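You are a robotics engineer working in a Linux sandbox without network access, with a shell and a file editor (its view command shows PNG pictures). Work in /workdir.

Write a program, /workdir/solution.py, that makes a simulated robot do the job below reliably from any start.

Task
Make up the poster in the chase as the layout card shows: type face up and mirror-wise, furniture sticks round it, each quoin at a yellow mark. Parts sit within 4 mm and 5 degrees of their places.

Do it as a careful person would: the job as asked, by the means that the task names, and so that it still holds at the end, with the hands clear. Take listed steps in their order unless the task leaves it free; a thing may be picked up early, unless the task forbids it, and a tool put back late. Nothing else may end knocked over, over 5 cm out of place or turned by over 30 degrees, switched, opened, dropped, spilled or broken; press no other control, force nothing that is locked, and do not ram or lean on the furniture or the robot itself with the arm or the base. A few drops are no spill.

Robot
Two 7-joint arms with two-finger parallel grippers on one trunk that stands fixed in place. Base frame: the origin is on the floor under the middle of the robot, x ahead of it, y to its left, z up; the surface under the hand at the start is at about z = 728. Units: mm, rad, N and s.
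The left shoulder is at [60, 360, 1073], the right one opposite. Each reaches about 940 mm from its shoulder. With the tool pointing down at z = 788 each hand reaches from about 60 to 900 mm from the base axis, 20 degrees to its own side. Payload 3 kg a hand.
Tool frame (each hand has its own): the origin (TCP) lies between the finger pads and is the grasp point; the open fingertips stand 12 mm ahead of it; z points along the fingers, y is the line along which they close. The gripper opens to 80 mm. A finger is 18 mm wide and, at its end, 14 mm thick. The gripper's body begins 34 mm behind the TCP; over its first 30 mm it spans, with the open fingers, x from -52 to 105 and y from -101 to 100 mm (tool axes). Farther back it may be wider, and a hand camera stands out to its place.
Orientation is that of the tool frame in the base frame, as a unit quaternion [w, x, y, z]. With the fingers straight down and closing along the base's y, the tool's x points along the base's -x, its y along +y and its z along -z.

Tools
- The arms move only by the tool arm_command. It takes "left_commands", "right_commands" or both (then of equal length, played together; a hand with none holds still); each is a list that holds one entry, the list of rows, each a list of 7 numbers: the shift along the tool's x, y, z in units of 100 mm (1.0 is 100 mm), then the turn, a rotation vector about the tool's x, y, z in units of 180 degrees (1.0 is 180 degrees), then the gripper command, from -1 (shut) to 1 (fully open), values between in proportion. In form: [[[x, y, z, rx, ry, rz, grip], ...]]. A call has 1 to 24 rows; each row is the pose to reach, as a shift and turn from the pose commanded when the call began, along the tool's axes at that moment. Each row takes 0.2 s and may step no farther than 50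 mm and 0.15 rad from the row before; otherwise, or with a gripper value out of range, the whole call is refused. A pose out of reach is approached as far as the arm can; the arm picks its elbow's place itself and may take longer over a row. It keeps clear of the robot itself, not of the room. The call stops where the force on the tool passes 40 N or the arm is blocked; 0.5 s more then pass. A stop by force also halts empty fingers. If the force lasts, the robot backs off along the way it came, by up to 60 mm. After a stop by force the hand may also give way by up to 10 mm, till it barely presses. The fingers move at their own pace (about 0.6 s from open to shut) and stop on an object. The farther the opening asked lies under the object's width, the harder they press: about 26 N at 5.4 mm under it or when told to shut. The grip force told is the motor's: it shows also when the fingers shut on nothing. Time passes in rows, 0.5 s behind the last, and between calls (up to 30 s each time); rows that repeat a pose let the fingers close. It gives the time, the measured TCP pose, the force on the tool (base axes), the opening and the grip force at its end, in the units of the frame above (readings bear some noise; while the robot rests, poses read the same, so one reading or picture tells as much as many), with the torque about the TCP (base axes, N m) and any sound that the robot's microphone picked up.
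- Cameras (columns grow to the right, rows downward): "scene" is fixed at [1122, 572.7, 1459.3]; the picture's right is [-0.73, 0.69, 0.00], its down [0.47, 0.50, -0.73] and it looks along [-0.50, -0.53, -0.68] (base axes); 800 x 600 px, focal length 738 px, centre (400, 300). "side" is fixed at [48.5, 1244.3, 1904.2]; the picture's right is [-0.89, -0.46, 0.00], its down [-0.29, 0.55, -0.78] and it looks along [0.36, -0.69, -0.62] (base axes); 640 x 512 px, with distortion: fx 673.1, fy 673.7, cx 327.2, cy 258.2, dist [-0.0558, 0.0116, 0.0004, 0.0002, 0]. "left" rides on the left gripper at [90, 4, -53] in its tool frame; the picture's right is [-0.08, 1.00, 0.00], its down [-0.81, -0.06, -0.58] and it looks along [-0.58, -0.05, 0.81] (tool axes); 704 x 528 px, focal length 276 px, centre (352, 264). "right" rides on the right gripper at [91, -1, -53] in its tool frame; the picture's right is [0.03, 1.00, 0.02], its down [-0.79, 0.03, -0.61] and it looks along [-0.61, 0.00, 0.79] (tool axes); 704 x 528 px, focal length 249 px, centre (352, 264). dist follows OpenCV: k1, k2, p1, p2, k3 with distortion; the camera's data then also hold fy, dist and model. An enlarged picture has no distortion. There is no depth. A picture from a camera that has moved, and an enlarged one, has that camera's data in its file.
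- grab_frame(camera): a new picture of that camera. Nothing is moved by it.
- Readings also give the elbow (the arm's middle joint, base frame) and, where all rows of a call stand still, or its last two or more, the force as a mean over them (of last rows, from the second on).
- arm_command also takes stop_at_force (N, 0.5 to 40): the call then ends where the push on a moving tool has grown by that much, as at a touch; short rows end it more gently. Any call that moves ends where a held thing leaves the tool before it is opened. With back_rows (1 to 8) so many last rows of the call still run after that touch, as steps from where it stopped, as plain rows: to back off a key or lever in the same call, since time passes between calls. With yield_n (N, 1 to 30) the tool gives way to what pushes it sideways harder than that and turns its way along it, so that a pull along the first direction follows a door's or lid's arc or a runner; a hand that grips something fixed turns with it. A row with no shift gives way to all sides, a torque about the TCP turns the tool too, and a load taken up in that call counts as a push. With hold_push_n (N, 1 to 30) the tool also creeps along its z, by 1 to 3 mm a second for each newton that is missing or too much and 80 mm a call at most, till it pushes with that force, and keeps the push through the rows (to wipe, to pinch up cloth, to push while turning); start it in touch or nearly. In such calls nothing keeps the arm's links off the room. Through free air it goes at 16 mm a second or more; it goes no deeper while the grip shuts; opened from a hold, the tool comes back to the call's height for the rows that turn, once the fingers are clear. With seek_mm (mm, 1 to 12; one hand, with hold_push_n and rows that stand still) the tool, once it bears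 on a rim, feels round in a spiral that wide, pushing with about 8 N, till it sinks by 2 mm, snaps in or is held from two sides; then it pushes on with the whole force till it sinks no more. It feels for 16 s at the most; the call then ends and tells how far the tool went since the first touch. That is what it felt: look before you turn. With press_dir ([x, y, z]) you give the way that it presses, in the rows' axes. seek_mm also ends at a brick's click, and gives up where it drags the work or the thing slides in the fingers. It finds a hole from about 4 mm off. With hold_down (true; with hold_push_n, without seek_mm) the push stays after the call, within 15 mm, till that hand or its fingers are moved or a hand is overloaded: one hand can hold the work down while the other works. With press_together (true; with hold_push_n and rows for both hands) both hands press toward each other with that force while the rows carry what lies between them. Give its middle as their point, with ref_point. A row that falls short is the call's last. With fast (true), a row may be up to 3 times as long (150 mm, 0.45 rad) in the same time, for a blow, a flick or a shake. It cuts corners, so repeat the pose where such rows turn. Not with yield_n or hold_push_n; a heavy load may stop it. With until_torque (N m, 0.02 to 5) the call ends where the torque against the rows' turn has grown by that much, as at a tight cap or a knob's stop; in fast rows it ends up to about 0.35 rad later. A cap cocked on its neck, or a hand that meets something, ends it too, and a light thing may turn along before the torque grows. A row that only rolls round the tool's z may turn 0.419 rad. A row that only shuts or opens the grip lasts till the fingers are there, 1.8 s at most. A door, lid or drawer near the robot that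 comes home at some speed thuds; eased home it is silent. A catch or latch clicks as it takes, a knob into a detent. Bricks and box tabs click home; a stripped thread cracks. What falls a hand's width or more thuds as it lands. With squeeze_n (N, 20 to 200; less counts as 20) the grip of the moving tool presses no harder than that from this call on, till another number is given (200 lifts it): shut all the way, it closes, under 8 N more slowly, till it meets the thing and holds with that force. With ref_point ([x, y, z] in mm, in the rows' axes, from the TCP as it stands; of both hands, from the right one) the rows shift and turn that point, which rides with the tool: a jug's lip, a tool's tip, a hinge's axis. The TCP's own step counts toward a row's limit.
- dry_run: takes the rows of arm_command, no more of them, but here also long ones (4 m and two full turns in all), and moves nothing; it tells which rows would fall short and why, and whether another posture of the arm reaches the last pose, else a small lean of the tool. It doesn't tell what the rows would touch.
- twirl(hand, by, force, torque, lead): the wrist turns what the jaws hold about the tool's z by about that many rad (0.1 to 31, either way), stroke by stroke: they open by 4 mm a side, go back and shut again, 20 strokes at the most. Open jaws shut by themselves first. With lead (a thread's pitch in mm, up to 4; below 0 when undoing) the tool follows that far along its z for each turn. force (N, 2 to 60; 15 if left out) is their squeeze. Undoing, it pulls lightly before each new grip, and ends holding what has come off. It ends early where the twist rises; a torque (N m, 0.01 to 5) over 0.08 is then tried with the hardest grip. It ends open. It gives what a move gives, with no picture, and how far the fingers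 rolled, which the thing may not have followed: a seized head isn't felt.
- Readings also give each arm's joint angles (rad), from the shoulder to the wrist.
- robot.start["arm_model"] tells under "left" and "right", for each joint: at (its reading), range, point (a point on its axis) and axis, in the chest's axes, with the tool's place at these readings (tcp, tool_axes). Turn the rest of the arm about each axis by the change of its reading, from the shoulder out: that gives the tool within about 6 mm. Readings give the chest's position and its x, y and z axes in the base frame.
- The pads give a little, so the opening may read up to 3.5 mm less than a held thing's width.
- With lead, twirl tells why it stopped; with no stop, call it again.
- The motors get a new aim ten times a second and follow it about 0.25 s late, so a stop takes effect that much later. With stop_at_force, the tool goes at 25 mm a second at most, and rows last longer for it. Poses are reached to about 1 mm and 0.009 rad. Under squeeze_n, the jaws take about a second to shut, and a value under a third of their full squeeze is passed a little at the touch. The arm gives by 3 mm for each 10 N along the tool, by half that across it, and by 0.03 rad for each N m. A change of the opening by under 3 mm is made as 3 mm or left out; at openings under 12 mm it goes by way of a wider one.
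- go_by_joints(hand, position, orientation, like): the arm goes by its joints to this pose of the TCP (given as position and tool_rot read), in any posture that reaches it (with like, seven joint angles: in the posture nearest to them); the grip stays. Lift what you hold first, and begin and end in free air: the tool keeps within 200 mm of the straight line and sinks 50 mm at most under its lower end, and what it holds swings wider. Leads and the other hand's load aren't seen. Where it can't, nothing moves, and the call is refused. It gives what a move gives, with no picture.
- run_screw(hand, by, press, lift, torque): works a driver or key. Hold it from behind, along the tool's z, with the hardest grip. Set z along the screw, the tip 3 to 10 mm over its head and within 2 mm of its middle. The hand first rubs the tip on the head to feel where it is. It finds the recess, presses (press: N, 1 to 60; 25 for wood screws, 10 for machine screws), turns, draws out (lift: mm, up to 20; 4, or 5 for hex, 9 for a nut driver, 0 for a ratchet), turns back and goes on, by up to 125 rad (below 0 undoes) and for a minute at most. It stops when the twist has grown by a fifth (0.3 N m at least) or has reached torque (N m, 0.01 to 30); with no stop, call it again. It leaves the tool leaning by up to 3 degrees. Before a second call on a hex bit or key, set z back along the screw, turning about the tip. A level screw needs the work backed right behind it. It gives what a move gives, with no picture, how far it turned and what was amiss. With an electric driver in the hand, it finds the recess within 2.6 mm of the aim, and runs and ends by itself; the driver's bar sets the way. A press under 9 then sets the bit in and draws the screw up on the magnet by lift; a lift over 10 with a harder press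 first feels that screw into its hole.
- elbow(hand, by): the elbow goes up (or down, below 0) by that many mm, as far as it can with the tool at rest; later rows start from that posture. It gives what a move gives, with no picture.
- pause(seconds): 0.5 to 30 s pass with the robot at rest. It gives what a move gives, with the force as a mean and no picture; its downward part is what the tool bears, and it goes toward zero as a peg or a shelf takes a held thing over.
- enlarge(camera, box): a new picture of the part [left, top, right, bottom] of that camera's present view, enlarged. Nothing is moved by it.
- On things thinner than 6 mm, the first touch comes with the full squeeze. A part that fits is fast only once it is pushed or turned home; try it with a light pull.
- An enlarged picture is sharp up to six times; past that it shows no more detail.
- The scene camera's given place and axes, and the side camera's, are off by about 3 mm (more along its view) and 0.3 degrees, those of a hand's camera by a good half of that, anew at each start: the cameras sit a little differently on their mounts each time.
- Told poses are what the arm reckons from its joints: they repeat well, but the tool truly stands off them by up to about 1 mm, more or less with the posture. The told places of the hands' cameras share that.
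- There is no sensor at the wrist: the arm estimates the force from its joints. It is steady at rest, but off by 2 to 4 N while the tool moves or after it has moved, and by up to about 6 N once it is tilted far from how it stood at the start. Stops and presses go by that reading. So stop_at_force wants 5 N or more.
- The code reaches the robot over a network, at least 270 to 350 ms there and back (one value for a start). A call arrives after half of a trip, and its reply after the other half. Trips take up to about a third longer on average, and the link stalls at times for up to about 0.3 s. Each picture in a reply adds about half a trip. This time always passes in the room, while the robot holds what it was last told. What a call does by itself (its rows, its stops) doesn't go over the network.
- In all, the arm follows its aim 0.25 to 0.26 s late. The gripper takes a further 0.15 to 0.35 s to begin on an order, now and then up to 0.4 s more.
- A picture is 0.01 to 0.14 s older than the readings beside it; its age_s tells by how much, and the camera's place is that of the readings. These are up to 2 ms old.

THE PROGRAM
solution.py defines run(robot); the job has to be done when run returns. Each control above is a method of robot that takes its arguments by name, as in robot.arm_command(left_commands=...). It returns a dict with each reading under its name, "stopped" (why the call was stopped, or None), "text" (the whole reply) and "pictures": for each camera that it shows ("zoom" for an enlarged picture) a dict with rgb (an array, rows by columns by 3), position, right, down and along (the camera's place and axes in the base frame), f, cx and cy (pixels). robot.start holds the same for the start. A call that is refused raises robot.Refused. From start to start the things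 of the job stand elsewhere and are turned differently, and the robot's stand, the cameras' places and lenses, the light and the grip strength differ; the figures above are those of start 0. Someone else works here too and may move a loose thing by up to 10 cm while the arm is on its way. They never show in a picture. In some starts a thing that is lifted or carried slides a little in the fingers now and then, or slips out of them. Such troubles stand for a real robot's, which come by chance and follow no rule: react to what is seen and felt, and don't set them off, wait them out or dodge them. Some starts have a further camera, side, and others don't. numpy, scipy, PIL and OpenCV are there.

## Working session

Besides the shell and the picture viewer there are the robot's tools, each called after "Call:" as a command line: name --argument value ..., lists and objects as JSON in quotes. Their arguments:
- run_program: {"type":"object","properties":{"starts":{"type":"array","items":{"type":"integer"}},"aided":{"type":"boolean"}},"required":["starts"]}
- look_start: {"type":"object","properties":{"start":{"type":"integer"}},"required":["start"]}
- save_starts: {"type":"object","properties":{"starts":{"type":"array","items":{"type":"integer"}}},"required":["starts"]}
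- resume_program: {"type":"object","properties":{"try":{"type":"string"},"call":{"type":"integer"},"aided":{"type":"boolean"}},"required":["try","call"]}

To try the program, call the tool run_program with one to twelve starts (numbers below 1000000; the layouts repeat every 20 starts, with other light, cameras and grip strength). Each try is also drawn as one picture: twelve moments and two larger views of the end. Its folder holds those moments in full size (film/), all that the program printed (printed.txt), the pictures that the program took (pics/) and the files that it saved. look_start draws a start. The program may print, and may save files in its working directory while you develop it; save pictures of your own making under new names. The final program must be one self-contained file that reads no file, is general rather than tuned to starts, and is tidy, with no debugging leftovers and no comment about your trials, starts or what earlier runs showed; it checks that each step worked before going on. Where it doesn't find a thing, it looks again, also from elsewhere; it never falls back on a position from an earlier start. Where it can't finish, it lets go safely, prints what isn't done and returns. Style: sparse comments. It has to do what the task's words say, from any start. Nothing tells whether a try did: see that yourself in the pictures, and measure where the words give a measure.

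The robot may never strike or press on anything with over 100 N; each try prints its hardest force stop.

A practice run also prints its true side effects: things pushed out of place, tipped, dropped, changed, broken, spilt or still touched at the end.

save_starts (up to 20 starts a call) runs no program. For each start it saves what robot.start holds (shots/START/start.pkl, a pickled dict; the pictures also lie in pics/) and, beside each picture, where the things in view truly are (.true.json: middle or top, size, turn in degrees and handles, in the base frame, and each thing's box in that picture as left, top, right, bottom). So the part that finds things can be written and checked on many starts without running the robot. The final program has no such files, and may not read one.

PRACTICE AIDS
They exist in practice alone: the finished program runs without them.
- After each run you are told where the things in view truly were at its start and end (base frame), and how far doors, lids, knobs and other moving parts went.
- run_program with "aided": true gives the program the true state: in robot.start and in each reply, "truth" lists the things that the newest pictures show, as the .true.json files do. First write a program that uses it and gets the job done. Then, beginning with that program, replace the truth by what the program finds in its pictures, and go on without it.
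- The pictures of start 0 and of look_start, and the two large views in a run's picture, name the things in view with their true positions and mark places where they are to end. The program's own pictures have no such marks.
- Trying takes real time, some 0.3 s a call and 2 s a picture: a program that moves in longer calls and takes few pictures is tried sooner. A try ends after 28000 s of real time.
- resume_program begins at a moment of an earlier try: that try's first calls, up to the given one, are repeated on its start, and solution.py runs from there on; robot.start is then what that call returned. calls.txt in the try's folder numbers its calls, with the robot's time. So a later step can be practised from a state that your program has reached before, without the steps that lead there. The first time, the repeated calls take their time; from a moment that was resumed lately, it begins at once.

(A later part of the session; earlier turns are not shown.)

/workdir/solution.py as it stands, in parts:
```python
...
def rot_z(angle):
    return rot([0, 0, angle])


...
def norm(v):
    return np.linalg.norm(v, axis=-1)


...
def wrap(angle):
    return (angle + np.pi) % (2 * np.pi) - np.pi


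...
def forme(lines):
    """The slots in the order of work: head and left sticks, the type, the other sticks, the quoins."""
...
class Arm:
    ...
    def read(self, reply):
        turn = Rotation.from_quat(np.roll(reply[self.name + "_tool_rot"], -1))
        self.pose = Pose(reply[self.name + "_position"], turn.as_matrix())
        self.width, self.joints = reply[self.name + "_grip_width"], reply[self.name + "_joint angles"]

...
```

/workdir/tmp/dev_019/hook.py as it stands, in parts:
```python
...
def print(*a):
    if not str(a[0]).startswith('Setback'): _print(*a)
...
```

View /workdir/tmp/fin_051.png

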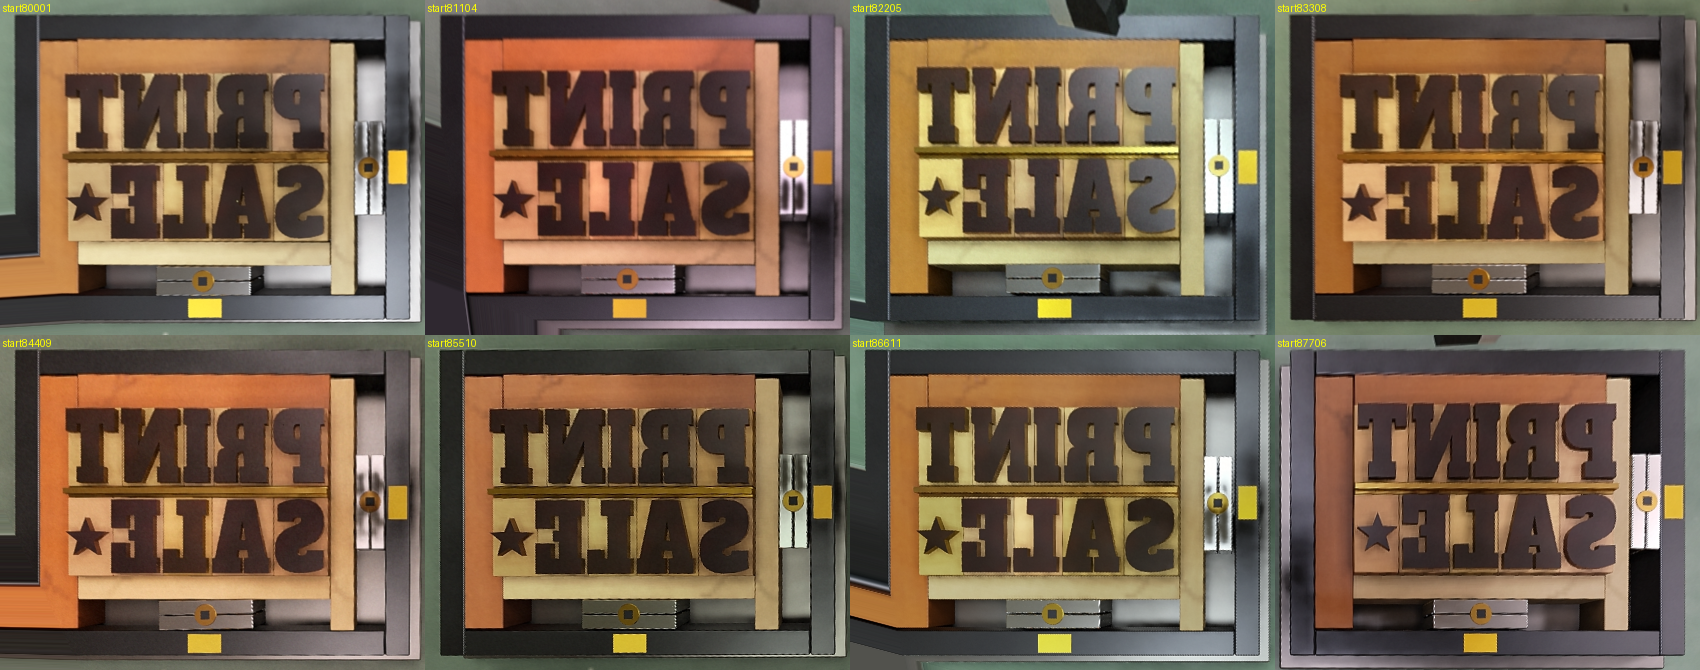

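```bash
cd /workdir && cat > tmp/chk51.py <<'E'
exec(open('solution.py').read())
S=forme([['T','N','I','R','P'],['star','E','L','A','S']])
K=['wide','wide','T','N','I','R','P','star','E','L','A','S','rule','narrow','narrow','quoin']
D={80001:"578 82 -2;635 0 -92;606 56 -92;605 25 -92;604 1 -92;603 -23 -92;601 -53 -92;558 61 -92;557 35 -92;556 9 -92;555 -21 -92;553 -52 -93;580 2 -92;571 -74 178;527 4 -93;570 -89 177",
81104:"639 49 -69;555 103 21;590 89 -69;601 60 -69;609 37 111;618 15 -69;628 -13 -69;544 75 -69;553 51 -69;562 26 -69;573 -1 -69;584 -30 -69;587 29 111;539 11 -69;608 -44 -159;525 6 111",
82205:"658 -5 104;580 58 14;614 41 -76;621 11 -76;627 -13 104;633 -36 -76;640 -66 -76;567 32 -76;573 7 -76;579 -19 -76;586 -48 -76;594 -78 -76;604 -19 -76;617 -94 14;554 -31 104;540 -34 104",
83308:"613 125 -7;663 38 -97;638 97 -97;634 66 -97;631 42 83;628 18 -97;625 -12 -97;591 105 -97;588 80 -97;585 54 -97;581 24 -97;577 -6 -97;608 45 -97;592 -30 173;557 51 83;542 53 -97",
84409:"666 6 94;601 83 -176;631 59 -86;633 28 -86;634 4 -86;636 -19 -86;638 -50 -86;583 59 -86;584 33 -86;586 7 -86;588 -23 -86;590 -53 -86;610 3 -86;610 -74 -176;559 0 94;544 -3 95",
85510:"654 43 87;599 126 -3;626 100 -93;624 69 -93;623 44 -93;621 21 -93;620 -10 -93;578 105 -93;577 79 -93;575 53 -93;573 24 -93;572 -7 -93;599 46 -93;589 -30 177;547 49 -93;533 49 -94",
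86611:"609 33 100;536 102 10;569 82 -80;574 52 -80;578 28 -80;582 5 -80;587 -26 -80;521 77 -80;525 52 -80;530 25 -80;535 -4 -80;540 -34 -80;554 24 -80;562 -52 -170;504 15 -80;489 13 100",
87706:"650 36 -94;596 121 -4;623 94 -94;621 63 -94;619 39 86;617 15 -94;615 -15 -94;575 100 -94;574 74 -94;572 48 -94;569 19 -94;567 -12 -94;595 41 86;544 44 -94;584 -35 175;584 -50 -5"}
for n,t in D.items():
    a=np.array([r.split() for r in t.split(';')],float)
    one={s.shape.kind:s for s in S}
    src=np.array([one[k].place.p[:2] for k in K[2:13]]); dst=a[2:13,:2]
    u,v=src-src.mean(0),dst-dst.mean(0)
    th=np.arctan2((u[:,0]*v[:,1]-u[:,1]*v[:,0]).sum(),(u*v).sum()); R=rot_z(th)[:2,:2]
    loc=(a[:,:2]-dst.mean(0))@R+src.mean(0)
    worst=[]
    for k,p,y in zip(K,loc,a[:,2]):
        s=min((s for s in S if s.shape.kind==k),key=lambda s:norm(s.place.p[:2]-p))
        d=np.degrees(wrap(np.radians(y)-th-s.place.yaw))
        if len(s.shape.symmetries)>1: d=(d+90)%180-90
        worst.append((norm(s.place.p[:2]-p),abs(d)))
    print(n,'max %.1f mm, %.1f deg'%tuple(np.max(worst,0)))
E
python3 tmp/chk51.py; wc -l runs/050_start64456/calls.txt; cut -c1-200 runs/050_start64456/calls.txt | sed -n 1,8p; grep -n -i "stop" runs/050_start64456/calls.txt | cut -c1-220 | head -20; grep -n "the part slipped" -B12 solution.py | head -80
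```

```text
80001 max 1.7 mm, 0.5 deg
81104 max 1.8 mm, 0.5 deg
82205 max 1.3 mm, 0.2 deg
83308 max 2.1 mm, 0.1 deg
84409 max 1.7 mm, 1.4 deg
85510 max 1.4 mm, 0.7 deg
86611 max 1.3 mm, 0.3 deg
87706 max 1.3 mm, 0.7 deg
409 runs/050_start64456/calls.txt
1 2.8 s arm_command
2 5.3 s arm_command
3 7.8 s arm_command
4 8.1 s enlarge
5 10.8 s arm_command
6 11.2 s enlarge
7 14.3 s arm_command
8 14.6 s enlarge
710-                return self.play(self.line(self.aim, batch[-1], 10) + poses[first + 24:], **options)
711-        return None
712-
713-    def move(self, *targets, step=45, **options):
714-        legs = zip([self.aim, *targets], targets)
715-        poses = [pose for start, end in legs for pose in self.line(start, end, step)]
716-        self.trail = [self.aim] + poses
717-        return self.play(poses + poses[-1:] if step > 10 else poses, **options)
718-
719-    def go(self, *targets, step=45, **options):
720-        stopped = self.move(*targets, step=step, **options)
721-        if stopped or self.load and not self.holds():
722:            raise Setback(stopped or "the part slipped")
--
730-        self.read(self.robot.go_by_joints(hand=self.name, position=self.home.p.tolist(),
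731-                                          orientation=[0.0, 0.0, 1.0, 0.0], like=like))
732-        self.aim, self.readings = self.pose, 0
733-
734-    def rebase(self):
735-        """Counts the next move from where the tool stands: going on the same way, friction keeps its offset."""
736-        self.aim = self.pose
737-
738-    def feel(self, target, step=1.8):
739-        """Creeps to the target; true if something was met on the way."""
740-        stopped = self.move(target, step=step, stop_at_force=8)
741-        if self.load and not self.holds():
742:            raise Setback("the part slipped")
```

```bash
cd /workdir && cmp solution.py runs/051_start87706/solution.py && echo "same as last run"; grep -n "open(\|DBG\|imwrite\|\.save(\|truth\|pickle" solution.py; grep -n "#" solution.py | cut -c1-150; grep -n "print(" solution.py; for d in runs/049_* runs/05[01]_*; do echo "$d left=$(grep -c 'left the tool' $d/printed.txt) slipped=$(grep -c 'slipped' $d/printed.txt) done=$(grep -c 'is made up' $d/printed.txt)"; done
```

```text
same as last run
13:# ---------------------------------------------------------------- geometry
123:# ---------------------------------------------------------------- the things
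170:# Width of each sort and the outline of its face, seen from above; ";" starts a counter.
242:# Chase frame: origin on the bed in the inner corner at foot left, x to the right, y to the head.
261:# Card frame: origin on the table under the middle of its front edge. It leans back and shows the chase enlarged.
313:# ---------------------------------------------------------------- vision
403:    # The upright edges of a rule on its side are too short to show.
406:    # Seen at a slant, polished steel only mirrors what lies round it.
591:            # The arm's own error shifts each view a little; that shift is solved out.
615:# ---------------------------------------------------------------- the arms
701:            # Rows count from the robot's own aim, which is not told: it is estimated from the readings.
781:# ---------------------------------------------------------------- what lies on the bench
958:            # The many edges in the chase make chance matches likelier there.
970:            # Lying flat is likelier than lying tilted, and a bare side is more easily matched than the face.
1012:# ---------------------------------------------------------------- planning
1137:                # A narrow stick that falls far may bounce onto its side.
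1303:# ---------------------------------------------------------------- the job
1318:    # -- getting about
1376:    # -- the first look round
1451:    # -- handling one part
1488:        # Only a thick part can hang askew between the pads, and then it does so clearly.
1498:        # A pose that shows few edges is matched more easily, and counts for less.
1547:            # A raised end lunges as it falls, and must not come down on its neighbour.
1550:            # Pressed across the line of the jaws, the part would swing in them.
1567:    # -- putting things right
1676:    # -- the forme
1770:            print(f"Setback: {mishap}")
1792:        print("Not done: " + ", ".join(left) if left else "The forme is made up.")
runs/049_start40040 left=0 slipped=0 done=1
runs/049_start46646 left=2 slipped=0 done=1
runs/049_start47747 left=0 slipped=0 done=1
runs/050_start60052 left=0 slipped=0 done=1
runs/050_start61153 left=0 slipped=0 done=1
runs/050_start62254 left=0 slipped=0 done=1
runs/050_start63355 left=0 slipped=0 done=1
runs/050_start64456 left=1 slipped=0 done=1
runs/050_start65557 left=0 slipped=0 done=1
runs/050_start66658 left=0 slipped=0 done=1
runs/050_start67759 left=1 slipped=0 done=1
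runs/050_start68860 left=0 slipped=0 done=1
runs/050_start69967 left=3 slipped=0 done=1
runs/050_start70063 left=3 slipped=0 done=1
runs/050_start71162 left=3 slipped=0 done=1
runs/051_start80001 left=1 slipped=2 done=1
runs/051_start81104 left=4 slipped=0 done=1
runs/051_start82205 left=0 slipped=0 done=1
runs/051_start83308 left=0 slipped=0 done=1
runs/051_start84409 left=0 slipped=0 done=1
runs/051_start85510 left=1 slipped=0 done=1
runs/051_start86611 left=0 slipped=0 done=1
runs/051_start87706 left=0 slipped=0 done=1
```

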